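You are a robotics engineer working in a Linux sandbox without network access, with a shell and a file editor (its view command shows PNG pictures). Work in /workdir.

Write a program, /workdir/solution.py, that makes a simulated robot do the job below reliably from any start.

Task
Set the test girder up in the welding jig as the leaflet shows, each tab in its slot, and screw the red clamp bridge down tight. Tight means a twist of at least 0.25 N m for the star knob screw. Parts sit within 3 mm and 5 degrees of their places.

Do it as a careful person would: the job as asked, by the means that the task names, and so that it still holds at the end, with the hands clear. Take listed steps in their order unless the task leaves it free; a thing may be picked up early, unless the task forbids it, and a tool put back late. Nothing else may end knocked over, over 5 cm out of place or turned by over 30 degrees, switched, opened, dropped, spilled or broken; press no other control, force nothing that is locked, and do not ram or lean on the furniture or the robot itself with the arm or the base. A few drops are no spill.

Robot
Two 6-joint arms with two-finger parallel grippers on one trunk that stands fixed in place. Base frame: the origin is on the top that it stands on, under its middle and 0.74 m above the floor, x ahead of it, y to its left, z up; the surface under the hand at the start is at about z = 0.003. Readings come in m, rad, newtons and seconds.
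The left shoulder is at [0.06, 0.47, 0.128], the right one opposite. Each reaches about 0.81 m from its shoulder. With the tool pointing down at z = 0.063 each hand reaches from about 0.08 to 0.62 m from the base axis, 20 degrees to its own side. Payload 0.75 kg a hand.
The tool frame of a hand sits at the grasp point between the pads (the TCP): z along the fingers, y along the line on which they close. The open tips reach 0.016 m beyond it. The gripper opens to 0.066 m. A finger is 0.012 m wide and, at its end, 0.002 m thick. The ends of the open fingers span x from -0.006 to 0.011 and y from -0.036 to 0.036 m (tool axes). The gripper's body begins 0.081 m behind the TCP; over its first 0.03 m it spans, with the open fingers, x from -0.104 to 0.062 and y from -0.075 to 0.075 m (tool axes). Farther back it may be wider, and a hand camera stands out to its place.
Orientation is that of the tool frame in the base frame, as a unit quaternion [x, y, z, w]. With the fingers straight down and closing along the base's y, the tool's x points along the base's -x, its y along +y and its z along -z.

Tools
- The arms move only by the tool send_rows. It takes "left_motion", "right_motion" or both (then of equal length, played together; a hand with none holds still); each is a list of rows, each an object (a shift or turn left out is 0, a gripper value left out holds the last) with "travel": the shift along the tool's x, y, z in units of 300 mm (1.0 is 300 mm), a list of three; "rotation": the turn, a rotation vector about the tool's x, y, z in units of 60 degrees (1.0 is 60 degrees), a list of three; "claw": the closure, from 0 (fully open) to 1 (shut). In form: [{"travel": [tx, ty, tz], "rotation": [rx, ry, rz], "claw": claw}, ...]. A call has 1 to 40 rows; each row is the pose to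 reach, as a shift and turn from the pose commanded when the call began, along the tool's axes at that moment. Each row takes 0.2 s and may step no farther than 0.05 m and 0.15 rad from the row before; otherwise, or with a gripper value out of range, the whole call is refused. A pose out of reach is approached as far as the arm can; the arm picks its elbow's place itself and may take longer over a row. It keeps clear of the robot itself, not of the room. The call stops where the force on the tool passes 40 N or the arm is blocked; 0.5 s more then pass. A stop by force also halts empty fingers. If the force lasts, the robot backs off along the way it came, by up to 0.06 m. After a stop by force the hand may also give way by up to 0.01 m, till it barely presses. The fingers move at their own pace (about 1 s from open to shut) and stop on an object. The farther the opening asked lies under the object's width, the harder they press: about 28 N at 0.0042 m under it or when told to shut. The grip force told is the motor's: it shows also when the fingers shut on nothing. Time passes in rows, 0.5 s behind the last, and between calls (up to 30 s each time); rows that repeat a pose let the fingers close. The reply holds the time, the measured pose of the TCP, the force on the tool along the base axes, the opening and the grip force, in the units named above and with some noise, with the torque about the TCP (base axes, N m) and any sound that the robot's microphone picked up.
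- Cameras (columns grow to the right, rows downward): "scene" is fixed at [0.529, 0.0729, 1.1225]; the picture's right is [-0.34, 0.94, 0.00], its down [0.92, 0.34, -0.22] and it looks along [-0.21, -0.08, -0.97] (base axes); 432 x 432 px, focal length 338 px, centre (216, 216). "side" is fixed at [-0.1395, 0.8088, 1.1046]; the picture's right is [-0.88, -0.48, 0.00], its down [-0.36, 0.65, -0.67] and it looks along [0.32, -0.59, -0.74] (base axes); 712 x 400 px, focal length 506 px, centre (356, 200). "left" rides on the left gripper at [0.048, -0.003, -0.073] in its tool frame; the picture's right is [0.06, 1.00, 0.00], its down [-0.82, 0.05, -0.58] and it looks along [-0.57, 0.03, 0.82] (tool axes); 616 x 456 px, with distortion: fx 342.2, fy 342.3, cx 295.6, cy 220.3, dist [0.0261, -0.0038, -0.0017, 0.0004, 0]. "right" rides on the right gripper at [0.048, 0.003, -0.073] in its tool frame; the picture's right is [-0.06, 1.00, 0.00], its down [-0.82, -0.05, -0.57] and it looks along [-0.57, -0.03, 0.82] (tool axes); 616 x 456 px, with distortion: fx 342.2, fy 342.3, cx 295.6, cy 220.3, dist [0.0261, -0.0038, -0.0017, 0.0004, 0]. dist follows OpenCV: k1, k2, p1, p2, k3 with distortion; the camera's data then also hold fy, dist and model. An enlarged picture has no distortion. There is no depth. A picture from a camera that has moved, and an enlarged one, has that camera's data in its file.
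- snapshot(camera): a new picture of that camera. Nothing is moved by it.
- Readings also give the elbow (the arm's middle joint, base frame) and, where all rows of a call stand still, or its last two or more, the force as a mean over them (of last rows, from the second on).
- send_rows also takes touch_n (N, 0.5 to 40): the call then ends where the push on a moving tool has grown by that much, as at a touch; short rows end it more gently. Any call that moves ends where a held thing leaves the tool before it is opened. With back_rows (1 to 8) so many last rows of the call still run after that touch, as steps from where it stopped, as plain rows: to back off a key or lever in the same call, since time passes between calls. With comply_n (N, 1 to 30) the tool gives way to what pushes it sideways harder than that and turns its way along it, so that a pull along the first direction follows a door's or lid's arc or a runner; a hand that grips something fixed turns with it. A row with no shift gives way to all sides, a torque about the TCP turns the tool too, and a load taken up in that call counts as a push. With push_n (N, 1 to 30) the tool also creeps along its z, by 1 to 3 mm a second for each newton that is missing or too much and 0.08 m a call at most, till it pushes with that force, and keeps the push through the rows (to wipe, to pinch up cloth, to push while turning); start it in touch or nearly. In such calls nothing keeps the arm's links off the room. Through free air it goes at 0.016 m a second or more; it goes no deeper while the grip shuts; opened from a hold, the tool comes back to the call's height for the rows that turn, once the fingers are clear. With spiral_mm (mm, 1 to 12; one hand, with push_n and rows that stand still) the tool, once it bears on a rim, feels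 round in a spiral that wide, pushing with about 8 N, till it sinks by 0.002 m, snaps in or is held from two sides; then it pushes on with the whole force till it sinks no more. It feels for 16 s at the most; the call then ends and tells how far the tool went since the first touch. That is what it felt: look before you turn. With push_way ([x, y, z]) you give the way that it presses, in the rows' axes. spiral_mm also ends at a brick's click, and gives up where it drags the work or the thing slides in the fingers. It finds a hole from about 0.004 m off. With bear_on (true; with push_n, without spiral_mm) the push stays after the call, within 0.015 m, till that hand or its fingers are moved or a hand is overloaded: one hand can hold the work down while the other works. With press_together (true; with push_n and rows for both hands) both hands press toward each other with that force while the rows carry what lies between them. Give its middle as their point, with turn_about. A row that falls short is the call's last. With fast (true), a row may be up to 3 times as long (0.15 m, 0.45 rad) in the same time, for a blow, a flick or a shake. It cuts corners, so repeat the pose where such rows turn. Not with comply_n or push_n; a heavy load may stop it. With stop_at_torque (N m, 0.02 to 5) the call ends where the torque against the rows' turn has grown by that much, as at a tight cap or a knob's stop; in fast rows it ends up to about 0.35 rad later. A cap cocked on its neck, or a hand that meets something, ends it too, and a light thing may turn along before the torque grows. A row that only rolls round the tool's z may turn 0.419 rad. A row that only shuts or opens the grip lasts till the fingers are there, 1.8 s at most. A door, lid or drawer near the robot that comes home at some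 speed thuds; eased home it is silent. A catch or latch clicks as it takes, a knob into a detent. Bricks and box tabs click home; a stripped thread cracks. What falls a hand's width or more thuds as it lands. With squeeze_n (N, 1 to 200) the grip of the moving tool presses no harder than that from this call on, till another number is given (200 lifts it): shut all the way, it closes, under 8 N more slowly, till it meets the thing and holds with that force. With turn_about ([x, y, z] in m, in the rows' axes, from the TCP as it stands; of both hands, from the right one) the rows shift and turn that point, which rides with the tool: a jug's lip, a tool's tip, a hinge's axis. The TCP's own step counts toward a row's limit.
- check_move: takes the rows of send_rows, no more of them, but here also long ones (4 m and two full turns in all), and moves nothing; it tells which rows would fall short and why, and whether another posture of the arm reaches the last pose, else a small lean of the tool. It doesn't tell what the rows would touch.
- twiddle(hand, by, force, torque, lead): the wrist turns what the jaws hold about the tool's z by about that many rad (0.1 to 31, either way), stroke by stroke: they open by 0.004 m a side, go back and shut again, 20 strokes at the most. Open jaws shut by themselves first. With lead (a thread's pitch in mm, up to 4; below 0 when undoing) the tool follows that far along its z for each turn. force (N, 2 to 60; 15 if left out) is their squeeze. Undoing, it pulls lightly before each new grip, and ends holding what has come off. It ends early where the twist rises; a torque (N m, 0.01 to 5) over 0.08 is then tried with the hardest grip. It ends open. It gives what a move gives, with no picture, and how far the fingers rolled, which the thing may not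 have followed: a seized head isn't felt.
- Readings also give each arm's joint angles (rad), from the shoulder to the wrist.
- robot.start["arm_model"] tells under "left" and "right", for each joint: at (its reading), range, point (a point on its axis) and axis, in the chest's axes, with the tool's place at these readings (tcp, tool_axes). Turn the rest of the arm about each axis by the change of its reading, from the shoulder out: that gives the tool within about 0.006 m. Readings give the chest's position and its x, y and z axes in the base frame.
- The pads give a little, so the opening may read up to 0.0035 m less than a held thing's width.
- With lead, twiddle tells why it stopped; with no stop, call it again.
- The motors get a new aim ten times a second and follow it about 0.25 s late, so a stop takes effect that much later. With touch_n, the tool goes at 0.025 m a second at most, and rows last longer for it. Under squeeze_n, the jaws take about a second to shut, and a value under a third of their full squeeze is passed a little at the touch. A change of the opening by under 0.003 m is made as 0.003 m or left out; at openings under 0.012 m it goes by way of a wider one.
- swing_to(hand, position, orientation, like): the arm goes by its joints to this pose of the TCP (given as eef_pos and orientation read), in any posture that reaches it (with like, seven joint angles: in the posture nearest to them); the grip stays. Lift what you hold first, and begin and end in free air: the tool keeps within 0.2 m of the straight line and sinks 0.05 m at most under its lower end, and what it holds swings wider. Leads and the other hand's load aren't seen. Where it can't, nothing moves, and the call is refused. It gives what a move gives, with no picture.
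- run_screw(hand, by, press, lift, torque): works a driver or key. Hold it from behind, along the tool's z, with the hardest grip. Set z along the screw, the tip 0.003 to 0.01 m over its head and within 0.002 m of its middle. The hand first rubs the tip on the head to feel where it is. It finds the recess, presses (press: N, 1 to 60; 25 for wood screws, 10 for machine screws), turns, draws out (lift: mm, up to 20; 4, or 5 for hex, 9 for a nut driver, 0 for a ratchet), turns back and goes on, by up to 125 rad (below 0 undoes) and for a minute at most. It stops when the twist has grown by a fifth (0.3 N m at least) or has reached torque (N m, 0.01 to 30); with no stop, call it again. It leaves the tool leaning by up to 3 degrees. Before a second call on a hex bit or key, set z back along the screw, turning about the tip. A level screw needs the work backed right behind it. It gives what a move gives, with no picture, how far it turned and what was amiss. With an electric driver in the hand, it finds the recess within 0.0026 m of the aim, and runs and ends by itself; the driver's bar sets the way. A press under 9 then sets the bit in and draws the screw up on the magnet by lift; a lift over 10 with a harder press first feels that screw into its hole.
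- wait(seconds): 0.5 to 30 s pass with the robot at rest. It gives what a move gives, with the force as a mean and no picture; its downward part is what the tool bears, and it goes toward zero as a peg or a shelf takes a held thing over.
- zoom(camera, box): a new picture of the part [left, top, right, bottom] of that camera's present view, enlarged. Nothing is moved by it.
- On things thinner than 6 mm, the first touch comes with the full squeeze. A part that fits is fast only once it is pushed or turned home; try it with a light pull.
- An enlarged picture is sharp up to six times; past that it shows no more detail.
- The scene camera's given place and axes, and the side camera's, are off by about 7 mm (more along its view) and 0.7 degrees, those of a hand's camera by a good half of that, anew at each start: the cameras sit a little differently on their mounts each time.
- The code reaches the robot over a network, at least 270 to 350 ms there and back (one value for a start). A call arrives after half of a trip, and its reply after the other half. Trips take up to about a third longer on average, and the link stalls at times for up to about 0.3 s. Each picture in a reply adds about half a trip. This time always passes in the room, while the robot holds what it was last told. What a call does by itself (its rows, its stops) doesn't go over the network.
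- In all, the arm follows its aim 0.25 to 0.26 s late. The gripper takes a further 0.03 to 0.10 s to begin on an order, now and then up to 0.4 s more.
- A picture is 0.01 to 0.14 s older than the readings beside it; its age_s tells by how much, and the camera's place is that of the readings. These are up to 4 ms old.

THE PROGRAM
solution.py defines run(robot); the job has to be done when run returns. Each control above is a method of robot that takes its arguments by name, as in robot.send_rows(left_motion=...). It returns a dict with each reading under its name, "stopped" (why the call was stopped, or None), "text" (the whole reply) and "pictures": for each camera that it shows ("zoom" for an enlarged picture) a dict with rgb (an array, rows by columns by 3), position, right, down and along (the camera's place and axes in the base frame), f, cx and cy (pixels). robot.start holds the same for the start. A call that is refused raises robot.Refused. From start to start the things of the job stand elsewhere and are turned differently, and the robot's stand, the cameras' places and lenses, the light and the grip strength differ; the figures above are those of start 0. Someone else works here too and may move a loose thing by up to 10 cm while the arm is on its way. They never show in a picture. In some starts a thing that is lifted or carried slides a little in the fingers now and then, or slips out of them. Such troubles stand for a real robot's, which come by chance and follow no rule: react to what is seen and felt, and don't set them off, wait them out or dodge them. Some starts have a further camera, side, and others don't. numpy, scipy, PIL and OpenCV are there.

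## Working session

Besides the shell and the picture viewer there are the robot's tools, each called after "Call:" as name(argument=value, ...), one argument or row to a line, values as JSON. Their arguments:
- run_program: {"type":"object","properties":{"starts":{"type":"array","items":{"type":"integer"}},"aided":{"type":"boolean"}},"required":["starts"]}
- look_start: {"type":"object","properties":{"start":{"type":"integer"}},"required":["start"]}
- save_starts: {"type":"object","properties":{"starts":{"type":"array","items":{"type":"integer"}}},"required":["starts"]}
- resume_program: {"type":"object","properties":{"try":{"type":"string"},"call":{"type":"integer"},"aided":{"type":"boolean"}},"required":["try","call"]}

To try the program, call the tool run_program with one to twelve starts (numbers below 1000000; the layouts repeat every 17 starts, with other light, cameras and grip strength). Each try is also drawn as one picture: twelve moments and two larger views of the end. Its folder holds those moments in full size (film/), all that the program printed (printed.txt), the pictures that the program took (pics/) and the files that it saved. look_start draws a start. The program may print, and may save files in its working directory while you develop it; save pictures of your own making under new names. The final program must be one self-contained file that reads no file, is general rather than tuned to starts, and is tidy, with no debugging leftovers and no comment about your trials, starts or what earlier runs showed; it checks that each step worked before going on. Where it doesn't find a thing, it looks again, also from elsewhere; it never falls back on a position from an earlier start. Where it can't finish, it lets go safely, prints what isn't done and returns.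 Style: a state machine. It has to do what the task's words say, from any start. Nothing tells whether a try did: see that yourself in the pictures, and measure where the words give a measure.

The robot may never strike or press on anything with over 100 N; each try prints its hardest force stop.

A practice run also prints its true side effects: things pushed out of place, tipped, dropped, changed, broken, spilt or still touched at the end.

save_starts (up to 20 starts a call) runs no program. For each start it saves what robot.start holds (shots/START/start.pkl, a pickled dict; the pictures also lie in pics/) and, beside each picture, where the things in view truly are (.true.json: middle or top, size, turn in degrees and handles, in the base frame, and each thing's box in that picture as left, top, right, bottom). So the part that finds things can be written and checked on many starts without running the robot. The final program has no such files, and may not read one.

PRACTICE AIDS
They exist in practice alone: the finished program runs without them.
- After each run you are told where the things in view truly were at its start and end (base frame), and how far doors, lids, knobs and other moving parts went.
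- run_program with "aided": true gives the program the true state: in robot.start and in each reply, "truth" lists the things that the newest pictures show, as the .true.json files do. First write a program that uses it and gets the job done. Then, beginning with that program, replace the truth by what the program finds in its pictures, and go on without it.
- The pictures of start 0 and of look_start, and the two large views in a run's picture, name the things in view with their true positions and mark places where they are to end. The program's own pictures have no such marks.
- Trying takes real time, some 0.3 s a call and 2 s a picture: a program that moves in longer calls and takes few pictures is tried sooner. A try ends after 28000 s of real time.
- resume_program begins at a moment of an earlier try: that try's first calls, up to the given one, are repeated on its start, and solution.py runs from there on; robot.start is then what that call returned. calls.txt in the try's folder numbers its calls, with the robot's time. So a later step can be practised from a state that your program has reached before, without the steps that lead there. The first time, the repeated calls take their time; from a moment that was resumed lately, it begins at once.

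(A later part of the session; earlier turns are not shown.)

```bash
cd /workdir; cat src/d_vision.py
```

```text
from c_models import *  # dev

# ---------------------------------------------------------------- pictures


def tint(paint, rgb):
    """How strongly colours show a paint; only differences and thresholds have a meaning."""
    r, g, b = np.moveaxis(np.asarray(rgb, np.float32), -1, 0)
    top = np.maximum(np.maximum(r, g), b) + 20
    if paint == YELLOW:
        return (np.minimum(r, g) - b) / top
    if paint == GREEN:
        return (g - np.maximum(r, b)) / top * 1.5
    if paint == RED:
        return (r - np.maximum(g, b)) / top
    if paint == WOOD:
        return (r - b) / top
    return -0.4 * np.log(top)


def bearing(vectors):
    return np.arctan2(vectors[:, 1], vectors[:, 0])


def contrast(change):
    grey = change.mean(-1, keepdims=True)
    return np.sqrt(grey[..., 0] ** 2 + 3 * ((change - grey) ** 2).mean(-1))


class View:
    """One picture with its camera; `pose` is the best guess of where that camera was, `cov` its covariance."""

    def __init__(self, picture):
        self.rgb = picture["rgb"].astype(np.float32)
        self.height, self.width = self.rgb.shape[:2]
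        self.focal = np.array([picture["f"], picture.get("fy", picture["f"])])
        self.centre = np.array([picture["cx"], picture["cy"]]) - 0.5
        self.dist = np.array(picture.get("dist", np.zeros(5)), float)
        self.given = pose(picture["position"], axes_from(picture["down"], picture["along"]))
        self.pose, self.cov = self.given, None
        self.smooth = cv2.GaussianBlur(self.rgb, (0, 0), 0.6)
        self.dark = np.percentile(tint(BLACK, self.smooth[::4, ::4]), 25) + 0.3
        self.grain = float(np.median(contrast(np.diff(self.smooth[::4, ::2], axis=1)))) / 2
        self.blind = []

    @property
    def eye(self):
        return self.pose[:3, 3]

    @property
    def near(self):
        return self.eye[2] < 0.6

    def doubt_at(self, point):
        """The covariance that the doubt about the camera's pose gives to a thing at a point."""
        return repivot(self.cov, self.eye, point)

    def project(self, points):
        p = apply(inv(self.pose), points)
        depth = p[..., 2]
        x, y = np.moveaxis(np.clip(p[..., :2] / np.maximum(depth, 1e-4)[..., None], -2, 2), -1, 0)
        k1, k2, p1, p2, k3 = self.dist
        r2 = x * x + y * y
        gain = 1 + r2 * (k1 + r2 * (k2 + r2 * k3))
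        bent = np.stack([x * gain + 2 * p1 * x * y + p2 * (r2 + 2 * x * x),
                         y * gain + p1 * (r2 + 2 * y * y) + 2 * p2 * x * y], -1)
        return np.where(depth[..., None] > 0.01, bent * self.focal + self.centre, -1e4)

    def on_level(self, pixels, z):
        flat = (np.reshape(pixels, (-1, 1, 2)) - self.centre) / self.focal
        flat = cv2.undistortPoints(flat.astype(float), np.eye(3), self.dist)[:, 0]
        rays = np.column_stack([flat, np.ones(len(flat))]) @ self.pose[:3, :3].T
        return self.eye + rays * ((z - self.eye[2]) / np.minimum(rays[:, 2], -1e-3))[:, None]

    def inside(self, pixels, border=3):
        return ((pixels > border) & (pixels < (self.width - 1 - border, self.height - 1 - border))).all(-1)

    def colours(self, pixels):
        if not pixels.size:
            return np.zeros((0, 3))
        grid = np.atleast_2d(pixels[..., 0]).astype(np.float32), np.atleast_2d(pixels[..., 1]).astype(np.float32)
        out = cv2.remap(self.smooth, *grid, cv2.INTER_LINEAR, borderMode=cv2.BORDER_REPLICATE)
        return out.reshape(pixels.shape[:-1] + (3,))

    def shows(self, paint, rgb):
        """Which of these colours of the picture may be the paint."""
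        return tint(paint, rgb) > {PLAIN: -np.inf, YELLOW: 0.33, GREEN: 0.15, BLACK: self.dark}.get(paint, 0.245)

    def sees(self, points, others=()):
        """Which points are in the picture and not hidden."""
        seen = self.inside(self.project(points))
        for bodies, grown in ((self.blind, 1.5 * MM), (others, -0.25 * MM)):
            for body in bodies:
                seen[seen] = ~body.hides(self.eye, points[seen], grown)
        return seen


def mosaic(whole, tiles, factor):
    """One sharp view from a picture and enlarged parts of it."""
    lens = np.array([[whole["f"], 0, whole["cx"]], [0, whole.get("fy", whole["f"]), whole["cy"]], [0, 0, 1]])
    flat = cv2.undistort(whole["rgb"], lens, np.array(whole.get("dist", np.zeros(5)), float))
    rgb = cv2.resize(flat, None, fx=factor, fy=factor, interpolation=cv2.INTER_CUBIC).astype(np.float32)
    for tile in tiles:
        scale = whole["f"] * factor / tile["f"]
        shift = np.array([whole["cx"], whole["cy"]]) * factor - 0.5 - (np.array([tile["cx"], tile["cy"]]) - 0.5) * scale
        layers = np.dstack([tile["rgb"], np.ones(tile["rgb"].shape[:2])]).astype(np.float32)
        layers = cv2.warpAffine(layers, np.column_stack([np.eye(2) * scale, shift]), rgb.shape[1::-1])
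        covered = layers[..., 3] > 0.9
        patch = layers[covered][:, :3] / layers[covered][:, 3:]
        rgb[covered] = patch * np.median((rgb[covered][::7] + 1) / (patch[::7] + 1), axis=0)
    return View(dict(whole, rgb=rgb, f=lens[0, 0] * factor, fy=lens[1, 1] * factor, cx=whole["cx"] * factor,
                     cy=whole["cy"] * factor, dist=np.zeros(5)))


def edge_rows(view, bodies):
    """Edge samples that face the camera: point, tangent, inward, paint, weight, pitch."""
    rows = []
    for body in bodies:
        s = body.shape.outline(apply(inv(body.pose), view.eye))
        turn = body.pose[:3, :3].T
        rows.append(np.column_stack([apply(body.pose, s[:, :3]), s[:, 3:6] @ turn, s[:, 6:9] @ turn, s[:, 9:]]))
    return np.vstack(rows)


def drawn(view, rows):
    """Where edge samples lie in a picture, their inward normals there, their weights and their lengths."""
    pixels, ahead, within = view.project(rows[:, :3] + np.stack([0 * rows[:, 3:6], rows[:, 3:6], rows[:, 6:9]]) * 1e-5)
    along = (ahead - pixels) / 1e-5
    normal = units(along)[:, ::-1] * (1, -1)
    normal *= np.where(((within - pixels) * normal).sum(1) < 0, -1, 1)[:, None]
    length = np.linalg.norm(along, axis=1) * rows[:, 11]
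    return pixels, normal, rows[:, 10] * np.clip(length, 0.3, 6) / 6, length


class Edges:
    """The visible edge samples of some bodies, and the pictures' steps of colour near each of them."""

    def __init__(self, views, bodies, others):
        parts = []
        for number, view in enumerate(views):
            rows = edge_rows(view, bodies)
            rows = rows[view.sees(rows[:, :3], list(bodies) + list(others))]
            pixels, normal, weight, length = drawn(view, rows)
            pull = ((view.project(rows[:, :3] + np.eye(3)[:, None] * 1e-5) - pixels) * normal).sum(2).T / 1e-5
            parts.append((rows, pixels, normal, weight, length, pull, np.full(len(rows), number)))
        rows, self.pixels, self.normal, self.weight, self.length, self.pull, self.source = map(np.concatenate, zip(*parts))
        self.views, self.points, self.paint = views, rows[:, :3], rows[:, 9]

    def slopes(self, pivot):
        """How far each sample moves across its edge, in pixels, for a nudge about the pivot."""
        return np.hstack([self.pull, np.cross(self.points - pivot, self.pull)])

    def search(self, reach, taken=()):
        """Find the strongest steps within `reach` pixels: their offsets and how well each suits its edge.

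        Steps count little where they lie along the edges of other things, as a view's map in `taken` has them.
        """
        steps = np.arange(-reach - 3, reach + 3.01, 0.5 if reach < 8 else 1.0)
        stride = steps[1] - steps[0]
        line = self.pixels[:, None] + steps[:, None] * self.normal[:, None]
        apart = np.clip(self.length / 3, 0.75, 2)[:, None, None]
        along = self.normal[:, None, ::-1] * (1, -1) * apart
        strips, inside = np.zeros((5, *line.shape[:2], 3), np.float32), np.zeros(line.shape[:2], bool)
        grain = np.zeros((len(line), 1))
        for number in set(self.source):
            rows, view = self.source == number, self.views[number]
            strips[:, rows] = [view.colours(line[rows] + k * along[rows]) for k in range(-2, 3)]
            inside[rows], grain[rows] = view.inside(line[rows], 1), view.grain
        profile = strips.mean(0)
        k = round(1 / stride)
        across = contrast(np.roll(profile, -k, 1) - np.roll(profile, k, 1)) / 2
        lengthwise = contrast(np.tensordot(np.arange(-2, 3) / 10, strips, 1) / apart)
        before, after = np.roll(across, 1, 1), np.roll(across, -1, 1)
        level = 0.4 + 0.9 * grain + 0.018 * profile.mean(2)
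        clean = np.maximum(across - 1.5 * lengthwise, 0) ** 2
        quality = clean / (clean + level ** 2) * (0.7 + 0.3 * clean / (clean + 16 * level ** 2))
        quality *= (across >= before) & (across > after) & (np.abs(steps) <= reach) & inside
        for paint in set(self.paint) - {PLAIN}:
            rows = self.paint == paint
            shade = tint(paint, profile[rows])
            rise = np.roll(shade, -2 * k, 1) - np.roll(shade, 2 * k, 1)
            quality[rows] *= np.clip(0.1 + rise / 0.15, 0.1, 1)
        for number, ways in enumerate(taken):
            rows = self.source == number
            cells = np.rint(line[rows]).astype(int).clip(0, np.array(ways.shape[::-1]) - 1)
            along = np.abs(np.sin(ways[cells[..., 1], cells[..., 0]] - bearing(self.normal[rows])[:, None])) < 0.3
            quality[rows] *= np.where(along, 0.35, 1)
        best = np.argsort(-quality, axis=1)[:, :4 + reach // 5]
        fine = 0.5 * (before - after) / np.minimum(before - 2 * across + after, -1e-6)
        self.offset = np.take_along_axis(steps + np.clip(fine, -0.5, 0.5) * stride, best, 1)
        self.quality = np.take_along_axis(quality, best, 1)

    def match(self, moved, blur):
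        """For samples moved across their edges: how well each is borne out, and the offset it is drawn to."""
        fit = self.quality * np.exp(-0.5 * ((self.offset - moved[:, None]) / blur) ** 2)
        best = fit.argmax(1)[:, None]
        return np.take_along_axis(fit, best, 1)[:, 0], np.take_along_axis(self.offset, best, 1)[:, 0]

    def table(self, rows, reach, blur):
        grid = np.arange(-reach, reach + 1)
        fit = self.quality[rows, :, None] * np.exp(-0.5 * ((self.offset[rows, :, None] - grid) / blur) ** 2)
        return np.pad(fit.max(1) * self.weight[rows, None], ((0, 0), (1, 1))).astype(np.float32)


class Fit:
    """The nudge about `pivot` that lays some bodies on pictures, and its covariance.

    Of the `extent` of edges in sight an `amount` is borne out, which is its `support`; `merit` is a log-likelihood.
    """

    def __init__(self, pivot, cov):
        self.pivot, self.cov, self.step = pivot, cov, np.zeros(6)
        self.support = self.amount = self.extent = self.strain = 0.0
        self.merit = -math.inf

    def moved(self, at):
        return nudged(at, self.step, self.pivot)

    def unmoved(self, at):
        return inv(self.moved(np.eye(4))) @ at


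def spread(shift, turn, axes=np.eye(3)):
    """A covariance of nudges from standard deviations in mm and degrees along the given axes."""
    both = np.kron(np.eye(2), axes)
    return both @ np.diag(np.r_[np.ones(3) * shift * MM, np.ones(3) * turn * DEG] ** 2) @ both.T


def repivot(cov, old, new):
    carry = np.eye(6)
    carry[:3, 3:] = np.cross(np.eye(3), new - old).T
    return carry @ cov @ carry.T


def align(views, bodies, others, pivot, cov, taken=()):
    """Nudge the bodies, as one and within the covariance, until their edges lie on those of the views."""
    fit = Fit(pivot, cov)
    root = np.linalg.cholesky(cov + np.eye(6) * 1e-14)
    guess, reach = np.zeros(6), 0
    for stage, blurs in enumerate([(2.5, 2, 1.5, 1.2, 1), (1.5, 1.2, 1, 1), (1.5, 1.2, 1, 1), (1, 0.8, 0.8, 0.8)]):
        if stage == 1 and reach < 6:
            continue
        edges = Edges(views, [Body(b.shape, fit.moved(b.pose)) for b in bodies], others)
        if len(edges.points) < 8:
            return Fit(pivot, cov)
        slopes = edges.slopes(pivot + fit.step[:3]) @ root
        reach = (int(np.clip(2.7 * np.percentile(np.linalg.norm(slopes, axis=1), 80), 4, 40)), reach, 5, 3)[stage]
        edges.search(reach, taken)
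        starts = (scattered_starts(edges, slopes, reach) if stage == 0 else
                  sliding_starts(edges, slopes, guess, reach) if stage == 1 else [guess])
        _, guess, firmness, borne = max((refine(edges, slopes, guess, s, blurs) for s in starts), key=lambda t: t[0])
        fit.step = root @ guess
    fit.cov = root @ np.linalg.inv(firmness) @ root.T
    fit.amount, fit.extent = float(edges.weight @ borne), float(edges.weight.sum())
    fit.support, fit.strain = fit.amount / fit.extent, norm(guess)
    fit.merit = 2 * (fit.amount - 0.3 * fit.extent) - (guess @ guess + np.linalg.slogdet(firmness)[1]) / 2
    return fit


def promising(edges, slopes, base, pool, reach, blur, most):
    """The best few of a pool of nudges that differ from each other; nudges are in standard deviations."""
    rows = np.random.default_rng(0).permutation(len(slopes))[:350]
    moved = (pool - base).astype(np.float32) @ slopes[rows].T.astype(np.float32)
    cells = np.clip(np.rint(moved).astype(int) + reach + 1, 0, 2 * reach + 2)
    score = edges.table(rows, reach, blur)[np.arange(len(rows)), cells].sum(1) * len(slopes) / len(rows)
    kept = []
    for i in np.argsort((pool ** 2).sum(1) / 2 - score)[:200]:
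        if len(kept) < most and (np.abs(cells[kept] - cells[i]).mean(1) > 0.7 * blur).all():
            kept.append(i)
    return pool[kept]


def scattered_starts(edges, slopes, reach):
    rng = np.random.default_rng(0)
    pool = np.vstack([np.zeros(6), rng.normal(size=(300 if reach < 7 else 2500, 6))])
    for blur, width, most in ((max(1.5, reach / 7), 0.3, 25), (max(1.3, reach / 14), 0.12, 12)):
        pool = promising(edges, slopes, 0, pool, reach, blur, most)
        pool = np.vstack([pool, np.repeat(pool, 40, 0) + rng.normal(size=(40 * len(pool), 6)) * width])
    return promising(edges, slopes, 0, pool, reach, 1.3, 6)


def sliding_starts(edges, slopes, guess, reach):
    """Nudges along each of the ways in which a fit can slide while most of its edges stay where they are."""
    ways = np.linalg.eigh(slopes.T @ (slopes * edges.weight[:, None]))[1].T
    lines = [guess + np.outer(np.r_[-3:-0.2:0.08, 0.25:3:0.08], way) for way in np.vstack([ways, np.eye(6)[:3]])]
    return [guess] + [start for line in lines for start in promising(edges, slopes, guess, line, reach, 1.3, 1)]


def refine(edges, slopes, base, guess, blurs):
    for blur in blurs:
        borne, target = edges.match(slopes @ (guess - base), blur)
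        weight = edges.weight * borne / 0.7 ** 2
        firmness = np.eye(6) + slopes.T @ (slopes * weight[:, None])
        guess = np.linalg.solve(firmness, slopes.T @ (weight * (target + slopes @ base)))
    borne, _ = edges.match(slopes @ (guess - base), 1.2)
    return edges.weight @ borne - 0.5 * guess @ guess, guess, firmness, borne


# ---------------------------------------------------------------- finding things anywhere in a picture

def overall(borne, weight, paint):
    """For each row of `borne`, the mean support of some edge samples; both plain and painted ones have to be borne out."""
    groups = np.stack([paint == PLAIN, paint != PLAIN], -1) * weight[..., None].astype(np.float32)
    sums = groups.sum(-2, keepdims=True) + 1e-9
    return np.exp((np.log(borne @ (groups / sums) + 0.01) * sums).sum(-1) / sums.sum(-1))


class Chart:
    """For each paint and each of 16 directions, a coarse map of how well the picture shows such an edge."""

    RIM = 160

    def __init__(self, view, shrink):
        self.shrink = min(1.0, shrink)
        small = cv2.resize(view.rgb, None, fx=self.shrink, fy=self.shrink, interpolation=cv2.INTER_AREA)
        self.rgb = cv2.GaussianBlur(small, (0, 0), 0.6)

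    def cells(self, pixels):
        return np.rint((pixels + 0.5) * self.shrink - 0.5).astype(int)

    def layers(self, paint):
        if paint == PLAIN:
            down, right = np.gradient(self.rgb, axis=(0, 1))
            strongest = (down ** 2 + right ** 2).argmax(2)[..., None]
            down, right = (np.take_along_axis(part, strongest, 2)[..., 0] for part in (down, right))
            level = 2.5 + 0.04 * self.rgb.mean(2)
        else:
            down, right = np.gradient(tint(paint, self.rgb))
            level = 0.04
        size = np.hypot(down, right) + 1e-9
        strength = size ** 2 / (size ** 2 + level ** 2) * 255
        out = []
        for way in np.arange(16) * math.pi / 8:
            facing = (right * math.cos(way) + down * math.sin(way)) / size
            layer = (strength * (facing if paint == PLAIN else np.maximum(facing, 0)) ** 8).astype(np.uint8)
            out.append(np.pad(cv2.GaussianBlur(layer, (0, 0), 0.7), self.RIM))
        return out


@functools.cache
def sketch(shape, way):
    """Some of the edge samples that a shape shows toward a direction."""
    eye = shape.middle + unit(way) * max(0.5, 6 * shape.radius)
    rows = shape.outline(eye)
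    rows = np.vstack([rows[~shape.hides(eye, rows[:, :3])], np.zeros(12)])
    return rows[np.linspace(0, len(rows) - 1, 80).astype(int)]


def sketches(view, shape, poses):
    """The sketches of a shape at many poses, as rows in the base frame."""
    turns, places = poses[:, :3, :3], poses[:, None, :3, 3]
    ways = np.rint(units(((view.eye - places) @ turns)[:, 0] - shape.middle) * 12)
    rows = np.array([sketch(shape, tuple(way)) for way in ways.tolist()])
    points, tangents, inward = (rows[..., i:i + 3] @ turns.transpose(0, 2, 1) for i in (0, 3, 6))
    return np.concatenate([points + places, tangents, inward, rows[..., 9:]], -1)


def hunt(view, shape, spot, rests, centre, radius, others, paint=None, levels=(0.0,), most=12):
    """The likeliest poses of a shape that lies within the radius of a place, the best first."""
    step = float(np.clip(shape.radius / 38, 2 * MM, 4.5 * MM))
    distance = norm(view.eye - centre)
    chart = Chart(view, distance / view.focal[0] / step)
    paints = sorted(set(shape.samples[:, 15]) | {PLAIN} | {flank[4] for flank in shape.flanks})
    maps = np.array([chart.layers(p) for p in paints])
    strides = np.array(maps.strides)
    allowed = cv2.dilate(view.shows(shape.paint if paint is None else paint, chart.rgb).astype(np.uint8), np.ones((3, 3)))
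    pixels = (np.argwhere(allowed)[:, ::-1] + 0.5) / chart.shrink - 0.5
    found = []
    for (rest, period), level in itertools.product(rests if len(pixels) else (), levels):
        places = view.on_level(pixels, level + apply(rest, spot)[2])
        places = places[(np.linalg.norm((places - centre)[:, :2], axis=1) < radius) & (np.abs(places[:, 0] - 0.33) < 0.45)]
        places = places[view.sees(places, others)]
        hull = apply(rest, shape.hull)
        stride = min(20 * DEG, 3.5 * step / np.linalg.norm(hull[:, :2], axis=1).max())
        turned = np.array([yawed(Z * level, yaw) @ rest for yaw in np.arange(0, max(period, 1e-3), stride)])
        side = distance * min(1 / 9, 3 * step / np.ptp(hull[:, 2]))
        patches = np.unique(np.floor(places[:, :2] / side), axis=0, return_inverse=True)[1].ravel()
        for patch in range(patches.max() + 1 if len(places) else 0):
            group = places[patches == patch]
            middle = group.mean(0)
            poses = pose(middle * (1, 1, 0)) @ turned
            rows = sketches(view, shape, poses).reshape(-1, 12)
            where, normal, weight, _ = drawn(view, rows)
            reach = np.rint((where - view.project(middle)) * chart.shrink).clip(1 - chart.RIM, chart.RIM - 1)
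            way = np.rint(bearing(normal) * 8 / math.pi) % 16
            offsets = np.column_stack([np.searchsorted(paints, rows[:, 9]), way, reach[:, ::-1]]) @ strides
            cells = (chart.cells(view.project(group)) + chart.RIM) @ strides[:1:-1]
            borne = maps.ravel()[cells[:, None] + offsets.astype(int).reshape(len(poses), 1, -1)]
            score = overall(borne, weight.reshape(len(poses), -1), rows[:, 9].reshape(len(poses), -1)) / 255
            for _ in range(2):
                leader = score.max(0).argmax()
                for k in np.argsort(-score.max(1))[:8]:
                    found.append((score[k].max(), shifted(poses[k], group[score[k].argmax()] - middle)))
                score[:, np.linalg.norm(group - group[leader], axis=1) < 25 * MM] = 0
    kept = []
    for score, guess in sorted(found, key=lambda entry: -entry[0]):
        if len(kept) == most or score < 0.05:
            break
        place = apply(guess, spot)
        near = [k for k in kept if norm((apply(k, spot) - place)[:2]) < max(20 * MM, shape.radius / 5)]
        if len(near) < 3 and all(np.abs(k[:3, :3] - guess[:3, :3]).max() > 0.3 for k in near):
            kept.append(guess)
    return kept


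def explained(view, bodies):
    """A map with the bearings of the known bodies' edges on their pixels, and no number elsewhere."""
    ways = np.full((view.height, view.width), np.nan, np.float32)
    edges = Edges([view], [body for body in bodies if len(body.shape.samples)], [])
    along = edges.normal[:, ::-1] * (1, -1) * edges.length[:, None] / 2
    for a, b, way in zip(*np.rint([edges.pixels - along, edges.pixels + along]).astype(int), bearing(edges.normal)):
        cv2.line(ways, a, b, way, 3)
    return ways


def credit(views, body, others, taken):
    """How well all views bear a body out, from 0 to 1, by its colour and by edges that are not taken by others."""
    tallies = []
    for view, ways in zip(views, taken):
        edges = Edges([view], [body], others)
        if len(edges.points) >= 8:
            edges.search(3)
            borne = edges.match(np.zeros(len(edges.points)), 1.2)[0]
            weight = edges.weight * np.where(np.isnan(ways[tuple(np.rint(edges.pixels).astype(int).T[::-1])]), 1, 0.1)
            share = weight.sum() / drawn(view, edge_rows(view, [body]))[2].sum()
            doubled = np.exp(2j * bearing(edges.normal))
            crosswise = weight * ((doubled / (weight @ doubled)).real < 0)
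            filling = apply(body.pose, body.shape.filling)
            painted = view.shows(body.shape.paint, view.colours(view.project(filling[view.sees(filling, others)])))
            tallies.append((share, share * math.log(overall(borne[None], weight, edges.paint)[0]),
                            crosswise @ borne, crosswise.sum(), painted.sum(), painted.size))
    if not tallies:
        return 0.0
    share, logarithm, crosswise, all_crosswise, painted, all_painted = np.sum(tallies, axis=0)
    merit = math.exp(logarithm / share) * min(1.0, share / (0.45 * min(2, len(views))))
    if body.shape.paint != PLAIN:
        return merit * min(1.0, painted / (0.6 * all_painted + 1e-9))
    return min(merit, 1.3 * crosswise / (all_crosswise + 1))


def ring_pairs(view, jig=None):
    """The jig's coloured rings in its own frame and their pixels, by their pattern; a rough pose narrows the search."""
    model = np.array(DISC_HOLES + INSERTS + [STUD_HOLE]) @ (1, 1j) * MM
    pixels, green = [], []
    for paint in (YELLOW, GREEN):
        outlines, _ = cv2.findContours(view.shows(paint, view.smooth).astype(np.uint8), cv2.RETR_EXTERNAL,
                                       cv2.CHAIN_APPROX_NONE)
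        for outline in outlines:
            outline = outline[:, 0].astype(float)
            size = np.ptp(view.on_level(outline, JIG_TOP)[:, :2], axis=0)
            if size.min() > 11 * MM and size.max() < 36 * MM:
                pixels.append((outline.min(0) + outline.max(0)) / 2)
                green.append(paint == GREEN)
    if len(pixels) < 5:
        return None
    pixels = np.array(pixels)
    seen = view.on_level(pixels, JIG_TOP)[:, :2] @ (1, 1j)
    unlike = np.array(green) != (np.arange(9) == 8)[:, None]
    best = (0, None)
    for a, b in itertools.combinations(range(9), 2):
        turn = (seen[None] - seen[:, None]) / (model[b] - model[a])
        fair = (np.abs(np.abs(turn) - 1) < (0.06 if jig is None else 0.25)) & ~unlike[a][:, None] & ~unlike[b]
        if jig is not None:
            fair &= np.abs(np.angle(turn / (jig[0, 0] + 1j * jig[1, 0]))) < 40 * DEG
        for i, j in np.argwhere(fair):
            miss = np.abs((seen[i] + turn[i, j] * (model - model[a]))[:, None] - seen) + unlike
            score = np.exp(-(miss.min(1) / ((5 if jig is None else 12) * MM)) ** 2)
            if score.sum() > best[0]:
                best = (score.sum(), score > 0.1, miss.argmin(1))
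    if best[0] < 5:
        return None
    _, good, match = best
    return np.column_stack([model.real, model.imag, np.zeros(9)])[good], pixels[match[good]]


def fit_points(view, points, pixels, pivot, cov):
    """The nudge, within the covariance, that lays points on their pixels."""
    fit = Fit(pivot, cov)

    def miss(step):
        return (view.project(apply(nudged(np.eye(4), step, pivot), points)) - pixels).ravel() / 1.5

    for _ in range(8):
        error = miss(fit.step)
        slopes = np.column_stack([(miss(fit.step + 1e-6 * axis) - error) / 1e-6 for axis in np.eye(6)])
        fit.cov = np.linalg.inv(np.linalg.inv(cov) + slopes.T @ slopes)
        fit.step = fit.cov @ slopes.T @ (slopes @ fit.step - error)
    return fit
```

```bash
cd /workdir; cat src/e_arm.py
```

```text
from d_vision import *  # dev

# ---------------------------------------------------------------- one arm

OPEN = 66 * MM
STAGE = 6.5 * MM
PINCH = np.array([4, 0, 12]) * MM
WAIST_INWARD, WAIST_OUTWARD = 1.345, 1.13
# Standard deviations of what is unknown: joint offsets, sag, the base's shift and tilt, the camera's mount.
FAULTS = np.r_[np.array([3, 3, 3, 3, 3, 6, 0.2, 0.2, 0.4, 0.4]) * DEG, np.array([20, 20, 4]) * MM, 0.6 * DEG,
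               0.6 * DEG, np.full(3, 1 * MM), np.full(3, 0.3 * DEG)]
# How far the command leads a joint that comes to rest going down, and going up; what each N m on the shoulder adds.
FRICTION = np.array([(-2.3, -12, -12, -2, -5.5, -2), (2.5, 10, 2, 3, 2, 2.3)]) * 1e-3
DROOP = np.array([(0, -4.6, 0, 0, 0, 0), (0, -2.3, 0, 0, 0, 0)]) * 1e-3


def fit_fingers(looks, eye, size):
    """The mean support for the fingers in some views, and the camera's pose in the tool's frame from a guess at it."""
    cov, supports = spread((3, 3, 7), 0.3, eye[:3, :3]) * size ** 2, []
    for view, fingers in looks:
        view.pose, view.blind = eye, []
        fit = align([view], fingers, [], view.eye, cov)
        eye, cov = fit.unmoved(eye), fit.cov + spread(0.2, 0.03)
        supports.append(fit.support)
    return np.mean(supports), eye


class Arm:
    """Moves one arm, and learns where its camera and fingers truly are for given joint readings."""

    def __init__(self, robot, hand):
        self.robot, self.hand = robot, hand
        self.chain = Chain(robot.start["arm_model"][hand], np.array(robot.start["chest position"]))
        self.side = np.sign(self.chain.shoulder[1])
        self.footing = self.chain.shoulder * (1, 1, 0)
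        self.foot = Body(ARM_BASE, pose(self.footing))
        self.limits = self.chain.range.copy()
        self.limits[0] = sorted((-self.side * WAIST_INWARD, self.side * WAIST_OUTWARD))
        self.limits[4, 0] = 0.12
        self.limits[2, 0] = self.chain.crook + 0.15
        self.sightings, self.load, self.hold = [], None, None
        self.read(robot.start)
        self.command, self.friction, self.heading, self.unsure = self.q, FRICTION.copy(), np.ones(6, int), 0.0
        self.lens = View(robot.start["pictures"][hand])
        self.mount = inv(read_pose(robot.start, hand)) @ self.lens.given
        self.eye = self.mount
        self.believe(np.zeros(len(FAULTS)), np.diag(FAULTS ** 2))
        outward = rot(Z * self.side * 62 * DEG)
        self.rest = self.chain.inverse(pose(self.foot.place + outward @ (0.3, 0, 0.25), outward @ rot(Y * math.pi)))

    def read(self, reply):
        self.reading = list(reply[self.hand + "_joint angles"])
        q = self.chain.inverse(read_pose(reply, self.hand), self.chain.joints(self.reading))
        self.q = self.chain.joints(self.reading) if q is None else q
        self.width = reply[self.hand + "_gripper_width"]
        self.twist = -read_pose(reply, self.hand)[:3, 2] @ reply[self.hand + "_torque"]
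        if self.load:
            self.load.pose = self.tool() @ self.hold

    # -- the learnt model

    def believe(self, faults, cov):
        self.faults, self.cov = faults, cov
        self.base = nudged(np.eye(4), np.r_[faults[10:15], 0], self.chain.shoulder)
        self.bracket = nudged(self.eye, faults[15:])
        self.foot.pose = pose(self.footing + faults[10:13] * (1, 1, 0))

    def weights(self, q):
        """The rough torque of gravity on the four middle joints."""
        upper, fore = self.chain.upper * math.sin(q[1] + self.chain.crook), self.chain.fore * math.sin(q[1] + q[2])
        c, s, roll, pitch = math.cos(q[1] + q[2]), math.sin(q[1] + q[2]), q[3], q[4]
        hand = 0.81 * (c * math.cos(roll) * math.sin(pitch) + s * math.cos(pitch))
        return np.array([20 * upper + 12.5 * fore + hand, 12.5 * fore + hand,
                         -0.81 * s * math.sin(roll) * math.sin(pitch),
                         0.81 * (c * math.sin(pitch) + s * math.cos(roll) * math.cos(pitch))])

    def offsets(self, q):
        return self.faults[:6] + np.r_[0, self.faults[6:10] * self.weights(q), 0]

    def camera(self, q):
        return self.base @ self.chain.forward(q + self.offsets(q)) @ self.bracket

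    def tool(self, q=None):
        return self.camera(self.q if q is None else q) @ inv(self.eye)

    def slopes(self, q):
        """How the camera's pose changes with each of the faults."""
        flange, points, axes = self.chain.frames(q + self.offsets(q))
        flange, points, axes = self.base @ flange, apply(self.base, points), axes @ self.base[:3, :3].T
        eye = apply(flange, self.bracket[:3, 3])
        joints = np.vstack([np.cross(axes, eye - points).T, axes.T])
        tilts = np.vstack([np.cross([X, Y], eye - self.chain.shoulder).T, np.eye(3)[:, :2]])
        return np.hstack([joints, joints[:, 1:5] * self.weights(q), np.eye(6)[:, :3], tilts,
                          np.kron(np.eye(2), flange[:3, :3])])

    def doubt(self, q):
        """The covariance of the camera's pose."""
        slopes = self.slopes(q)
        return slopes @ self.cov @ slopes.T + (spread(1.5, 0.4) if self.load else spread(0.6, 0.15))

    def trim(self, view):
        """Make the model agree, hereabouts, with a view whose pose has been found from a fixture."""
        self.base = view.pose @ inv(self.camera(view.q)) @ self.base

    def untrim(self):
        self.believe(self.faults, self.cov)

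    def learn(self, view, cov):
        """Take in a view whose pose has been found from a fixture."""
        self.untrim()
        self.sightings.append((view.q, view.pose, np.linalg.inv(cov + spread(0.25, 0.06))))
        for _ in range(3 if len(self.sightings) < 6 else 1):
            firmness, pull = np.diag(FAULTS ** -2), -self.faults / FAULTS ** 2
            for q, seen, weight in self.sightings:
                slopes, miss = self.slopes(q), gap(self.camera(q), seen)
                weight = weight / max(1.0, miss @ weight @ miss / 40) if len(self.sightings) > 5 else weight
                firmness = firmness + slopes.T @ weight @ slopes
                pull = pull + slopes.T @ weight @ miss
            cov = np.linalg.inv(firmness)
            self.believe(self.faults + cov @ pull, cov)

    def learn_fingers(self):
        """Find from their outline where the fingers lie before the camera; returns whether that worked."""
        looks = []
        for width in (12 * MM, 36 * MM, OPEN):
            self.spread_fingers(width)
            looks.append((self.look(), self.fingers(np.eye(4), self.width)))
        support, eye = max((fit_fingers(looks[first:] + looks[:first], self.mount, size)
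                            for first in range(3) for size in (1, 2)), key=lambda entry: entry[0])
        if support > 0.72:
            self.eye = eye
            self.untrim()
        return support > 0.72

    def solve(self, tool, margin=0.06, exact=True):
        """The joint readings that bring the true tool to a pose, or None."""
        q = self.chain.inverse(inv(self.base) @ tool @ self.eye @ inv(self.bracket))
        if q is None:
            return None
        q = q - (self.offsets(q - self.faults[:6]) if exact else self.faults[:6])
        q[5] = wrap(q[5])
        return q if self.margin(q) >= margin else None

    def margin(self, q):
        return float(min((q - self.limits[:, 0]).min(), (self.limits[:, 1] - q).min()))

    def joints_for(self, tool):
        q = self.solve(tool, 0.0)
        if q is None:
            raise Trouble(f"a pose is out of the {self.hand} arm's reach")
        return q

    # -- its bodies

    @staticmethod
    def fingers(tool, width):
        return [Body(shape, tool @ pose(Y * side * width / 2)) for side, shape in FINGERS.items()]

    def links(self, q):
        """The tool's pose, and the palm, the forearm and the upper arm."""
        flange, points, axes = self.chain.frames(q + self.offsets(q))
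        tool = self.base @ flange @ self.bracket @ inv(self.eye)
        limbs = [Body(shape, self.base @ pose(points[i], axes_from(axes[1], points[i + 1] - points[i])))
                 for shape, i in ((FOREARM, 2), (UPPER_ARM, 1))]
        return tool, [Body(PALM, tool)] + limbs

    def bodies(self, q=None, width=None):
        tool, links = self.links(self.q if q is None else q)
        return self.fingers(tool, self.width if width is None else width) + links

    def guarded(self, q, width):
        """Whether the robot, going by its readings, would find the hand too near to the arm's foot."""
        tool = self.chain.forward(q)
        if norm(tool[:3, 3] - self.footing) > 0.3:
            return False
        points = np.vstack([apply(body.pose, body.shape.cloud) for body in self.fingers(tool, width) + [Body(PALM, tool)]])
        return (np.linalg.norm((points - self.footing)[points[:, 2] < GUARD_HEIGHT, :2], axis=1) < GUARD_RADIUS).any()

    # -- its camera

    def look(self, target=None, size=0.1):
        """A view of the hand's camera; with a target, enlarged to about that size round it."""
        self.lens.pose = self.camera(self.q)
        frame = np.array([self.lens.width, self.lens.height])
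        share = 1 if target is None else max(0.2, size * self.lens.focal[1] / norm(target - self.lens.eye) / frame[1])
        if share > 0.85:
            picture = self.robot.snapshot(camera=self.hand)["pictures"][self.hand]
        else:
            corner = np.clip(self.lens.project(target) - frame * share / 2, 0, frame * (1 - share))
            box = [int(v) for v in np.r_[corner, corner + frame * share]]
            picture = self.robot.zoom(camera=self.hand, box=box)["pictures"]["zoom"]
        view = View(picture)
        q = self.chain.inverse(view.given @ inv(self.mount), self.q)
        view.q = self.q if q is None else q
        view.pose, view.cov = self.camera(view.q), self.doubt(view.q)
        view.blind = self.fingers(view.pose @ inv(self.eye), self.width)
        return view

    # -- its moves

    def send(self, commands, claw=None, **options):
        """Play rows that lead through commanded joint angles; returns why they were cut short, if they were."""
        reply = None
        for first in range(0, len(commands), 40):
            back = inv(self.chain.forward(self.command))
            steps = [back @ self.chain.forward(q) for q in commands[first:first + 40]]
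            rows = [{"travel": (step[:3, 3] / 0.3).tolist(), "rotation": (rotvec(step[:3, :3]) / (60 * DEG)).tolist(),
                     **({} if claw is None else {"claw": claw})} for step in steps]
            reply = self.robot.send_rows(**{self.hand + "_motion": rows}, **options)
            self.command = commands[first + len(rows) - 1]
            self.read(reply)
            cut = reply["stopped"] or ("out of reach" in reply["text"] and "out of reach")
            if cut or "push_n" in options:
                self.sync()
                return cut or None
        return None

    def leads(self, q):
        """How far the command has to lead each joint, going down and going up."""
        return self.friction + DROOP * self.weights(q)[0]

    def aim(self, q):
        return q + self.leads(q)[self.heading, range(6)]

    def sync(self):
        """Give the robot a whole command for where the arm is; rows only tell it changes."""
        self.command = self.q + self.leads(self.q).mean(0)
        at = self.chain.forward(self.command)
        with contextlib.suppress(self.robot.Refused):
            self.read(self.robot.swing_to(hand=self.hand, position=at[:3, 3].tolist(), like=self.reading,
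                                          orientation=Rotation.from_matrix(at[:3, :3]).as_quat().tolist()))

    def relax(self):
        """Stop pressing on whatever the tool touches."""
        self.send([self.q + self.leads(self.q).mean(0)] * 2)

    def play(self, commands):
        cut = self.send(commands + commands[-1:])
        if cut:
            raise Trouble(f"the {self.hand} arm stopped: {cut}")

    def follow(self, waypoints, stride=0.04, last_stride=None):
        """Go through joint waypoints, with each command ahead of its joint by that joint's friction."""
        before, commands = self.heading.copy(), [self.command]
        here, turned, last = self.q, self.q, np.zeros(6)
        for q in waypoints:
            heading = np.where(np.abs(q - here) > 7e-4, q > here, self.heading).astype(int)
            turned = np.where(heading != self.heading, here, turned)
            self.heading = heading
            if last.any() and unit(last) @ unit(q - here) < 0.8:
                commands.append(commands[-1])
            for share in (0.15, 1):
                commands += self.between(commands[-1], self.aim(here + (q - here) * share),
                                         last_stride if last_stride and q is waypoints[-1] else stride)
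            self.unsure += 1.5 * norm(q - here)
            here, last = q, q - here
        self.play(commands[1:])
        self.learn_friction(before, (self.q - turned) * (2 * self.heading - 1) > 1e-3)

    def learn_friction(self, before, moved):
        ahead, behind = (self.heading, range(6)), (1 - self.heading, range(6))
        self.unsure /= self.unsure + 1
        surprise = self.command - self.aim(self.q)
        surprise *= np.maximum(self.unsure, 1 - 5e-3 / np.maximum(np.abs(surprise), 1e-6)) * np.where(moved, 1, 0.7)
        self.friction[ahead] += surprise
        self.friction[behind] += surprise * np.where(self.heading == before, 0.7, 0.3)
        self.friction += (FRICTION - self.friction) * 0.08
        band = np.maximum(self.friction[1] - self.friction[0], 0.5 * np.ptp(FRICTION, axis=0))
        self.friction[behind] = self.friction[ahead] + band * (1 - 2 * self.heading)

    def between(self, a, b, stride):
        count = 1
        while True:
            steps = [a + (b - a) * k / count for k in range(count + 1)]
            poses = [self.chain.forward(q) for q in steps]
            worst = max(max(norm(g[:3]) / stride, norm(g[3:]) / 0.13) for g in map(gap, poses, poses[1:]))
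            if worst <= 1:
                return steps[1:]
            count = max(count + 1, int(count * worst))

    def line(self, *tools):
        """Joint waypoints along straight lines from where the tool is through the given poses."""
        out, here = [], self.tool()
        for tool in tools:
            step = gap(here, tool)
            count = int(max(norm(step[:3]) / 0.03, norm(step[3:]) / 0.15)) + 1
            out += [self.joints_for(blend(here, tool, k / count)) for k in range(1, count + 1)]
            here = tool
        if np.abs(np.diff([self.q] + out, axis=0)).max() > 1.2:
            raise Trouble(f"the {self.hand} wrist would have to turn over")
        return out

    def miss(self, tool, way, points):
        """How far points that ride with the tool are from where that pose would have them: across a way, and along."""
        miss = apply(self.tool(), points) - apply(tool, points)
        return np.linalg.norm(np.cross(miss, way), axis=1).max(), float((miss @ way).mean())

    def reach(self, tool, within, stride=0.012):
        """Go straight to a pose, and on toward it while the tool stays short."""
        for _ in range(3):
            self.follow(self.line(tool), stride)
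            if norm(self.tool()[:3, 3] - tool[:3, 3]) < within:
                break

    def poise(self, tool, way, points, within, back=10 * MM):
        """Come to a pose exactly: slowly, and with every joint last moving as it will on the way ahead."""
        q = self.joints_for(tool)
        behind = shifted(tool, -way * back)
        lean = self.joints_for(behind) - q
        lean = np.sign(lean + 1e-4) * np.maximum(np.abs(lean), np.array([3, 7, 5, 3, 4, 3]) * 1e-3)
        for _ in range(3):
            self.follow(self.line(behind)[:-1] + [q + lean, q + 0.75 * lean, q], 0.008, max(1.1 * MM, within))
            across, along = self.miss(tool, way, points)
            if across < within and abs(along) < 2.5 * MM:
                break

    def advance(self, tool, way, beyond, firmness=1.0):
        """Go on to a pose and a little beyond, in stages so short that a blocked tool presses only lightly.

        Returns how far the tool stays short of the pose.
        """
        short = (tool[:3, 3] - self.tool()[:3, 3]) @ way
        while True:
            q = self.joints_for(shifted(tool, -way * max(short - firmness * STAGE, -beyond)))
            self.play(self.between(self.command, self.aim(q), 1.6 * MM))
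            before, short = short, (tool[:3, 3] - self.tool()[:3, 3]) @ way
            if before - firmness * STAGE <= -beyond or before - short < 0.25 * STAGE or short < 0.5 * MM - beyond:
                return short

    def spread_fingers(self, width):
        self.send([self.command], claw=float(np.clip(1 - width / OPEN, 0, 1)))

    def take(self, part, hold):
        """Note that the fingers hold a part, whose pose in the tool's frame is `hold`; or none."""
        self.load, self.hold = part, hold
        self.unsure += 3

    def press(self, force, **options):
        """Push what is held straight down."""
        return self.send([self.command] * 3, push_n=force, push_way=(-self.tool()[2, :3]).tolist(), **options)

    def roll(self, to, pace=0.4, **options):
        """Turn the last joint alone to an angle; returns why that was cut short, if it was."""
        start = self.command
        count = int(abs(to - start[5]) / pace) + 1
        commands = [np.r_[start[:5], angle] for angle in np.linspace(start[5], to, count + 1)[1:]] + [np.r_[start[:5], to]]
        batch = min(40, int(3 / pace))
        for first in range(0, count + 1, batch):
            cut = self.send(commands[first:first + batch], **options)
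            if cut:
                return cut
        return None

    def slides(self):
        """Guesses at the held part's pose: as it was, or slid and turned between the pads, or pushed up there."""
        tool, part, guesses = self.tool(), self.load, []
        for scale, up, odds in ((0.25, 0, 0), (1.2, 0, 3), (1.2, 7, 5), (3, 0, 8)):
            slide = spread((3 * scale, 0.3, 3 * scale), np.array([0.3, 5, 0.3]) * scale + (0.6, 0, 0.6), tool[:3, :3])
            cov = part.spinless(repivot(slide, apply(tool, PINCH), part.spot)) + part.loose(0.3, 0.3)
            guesses.append((shifted(part.pose, Z * up * MM), cov, odds))
        return guesses
```

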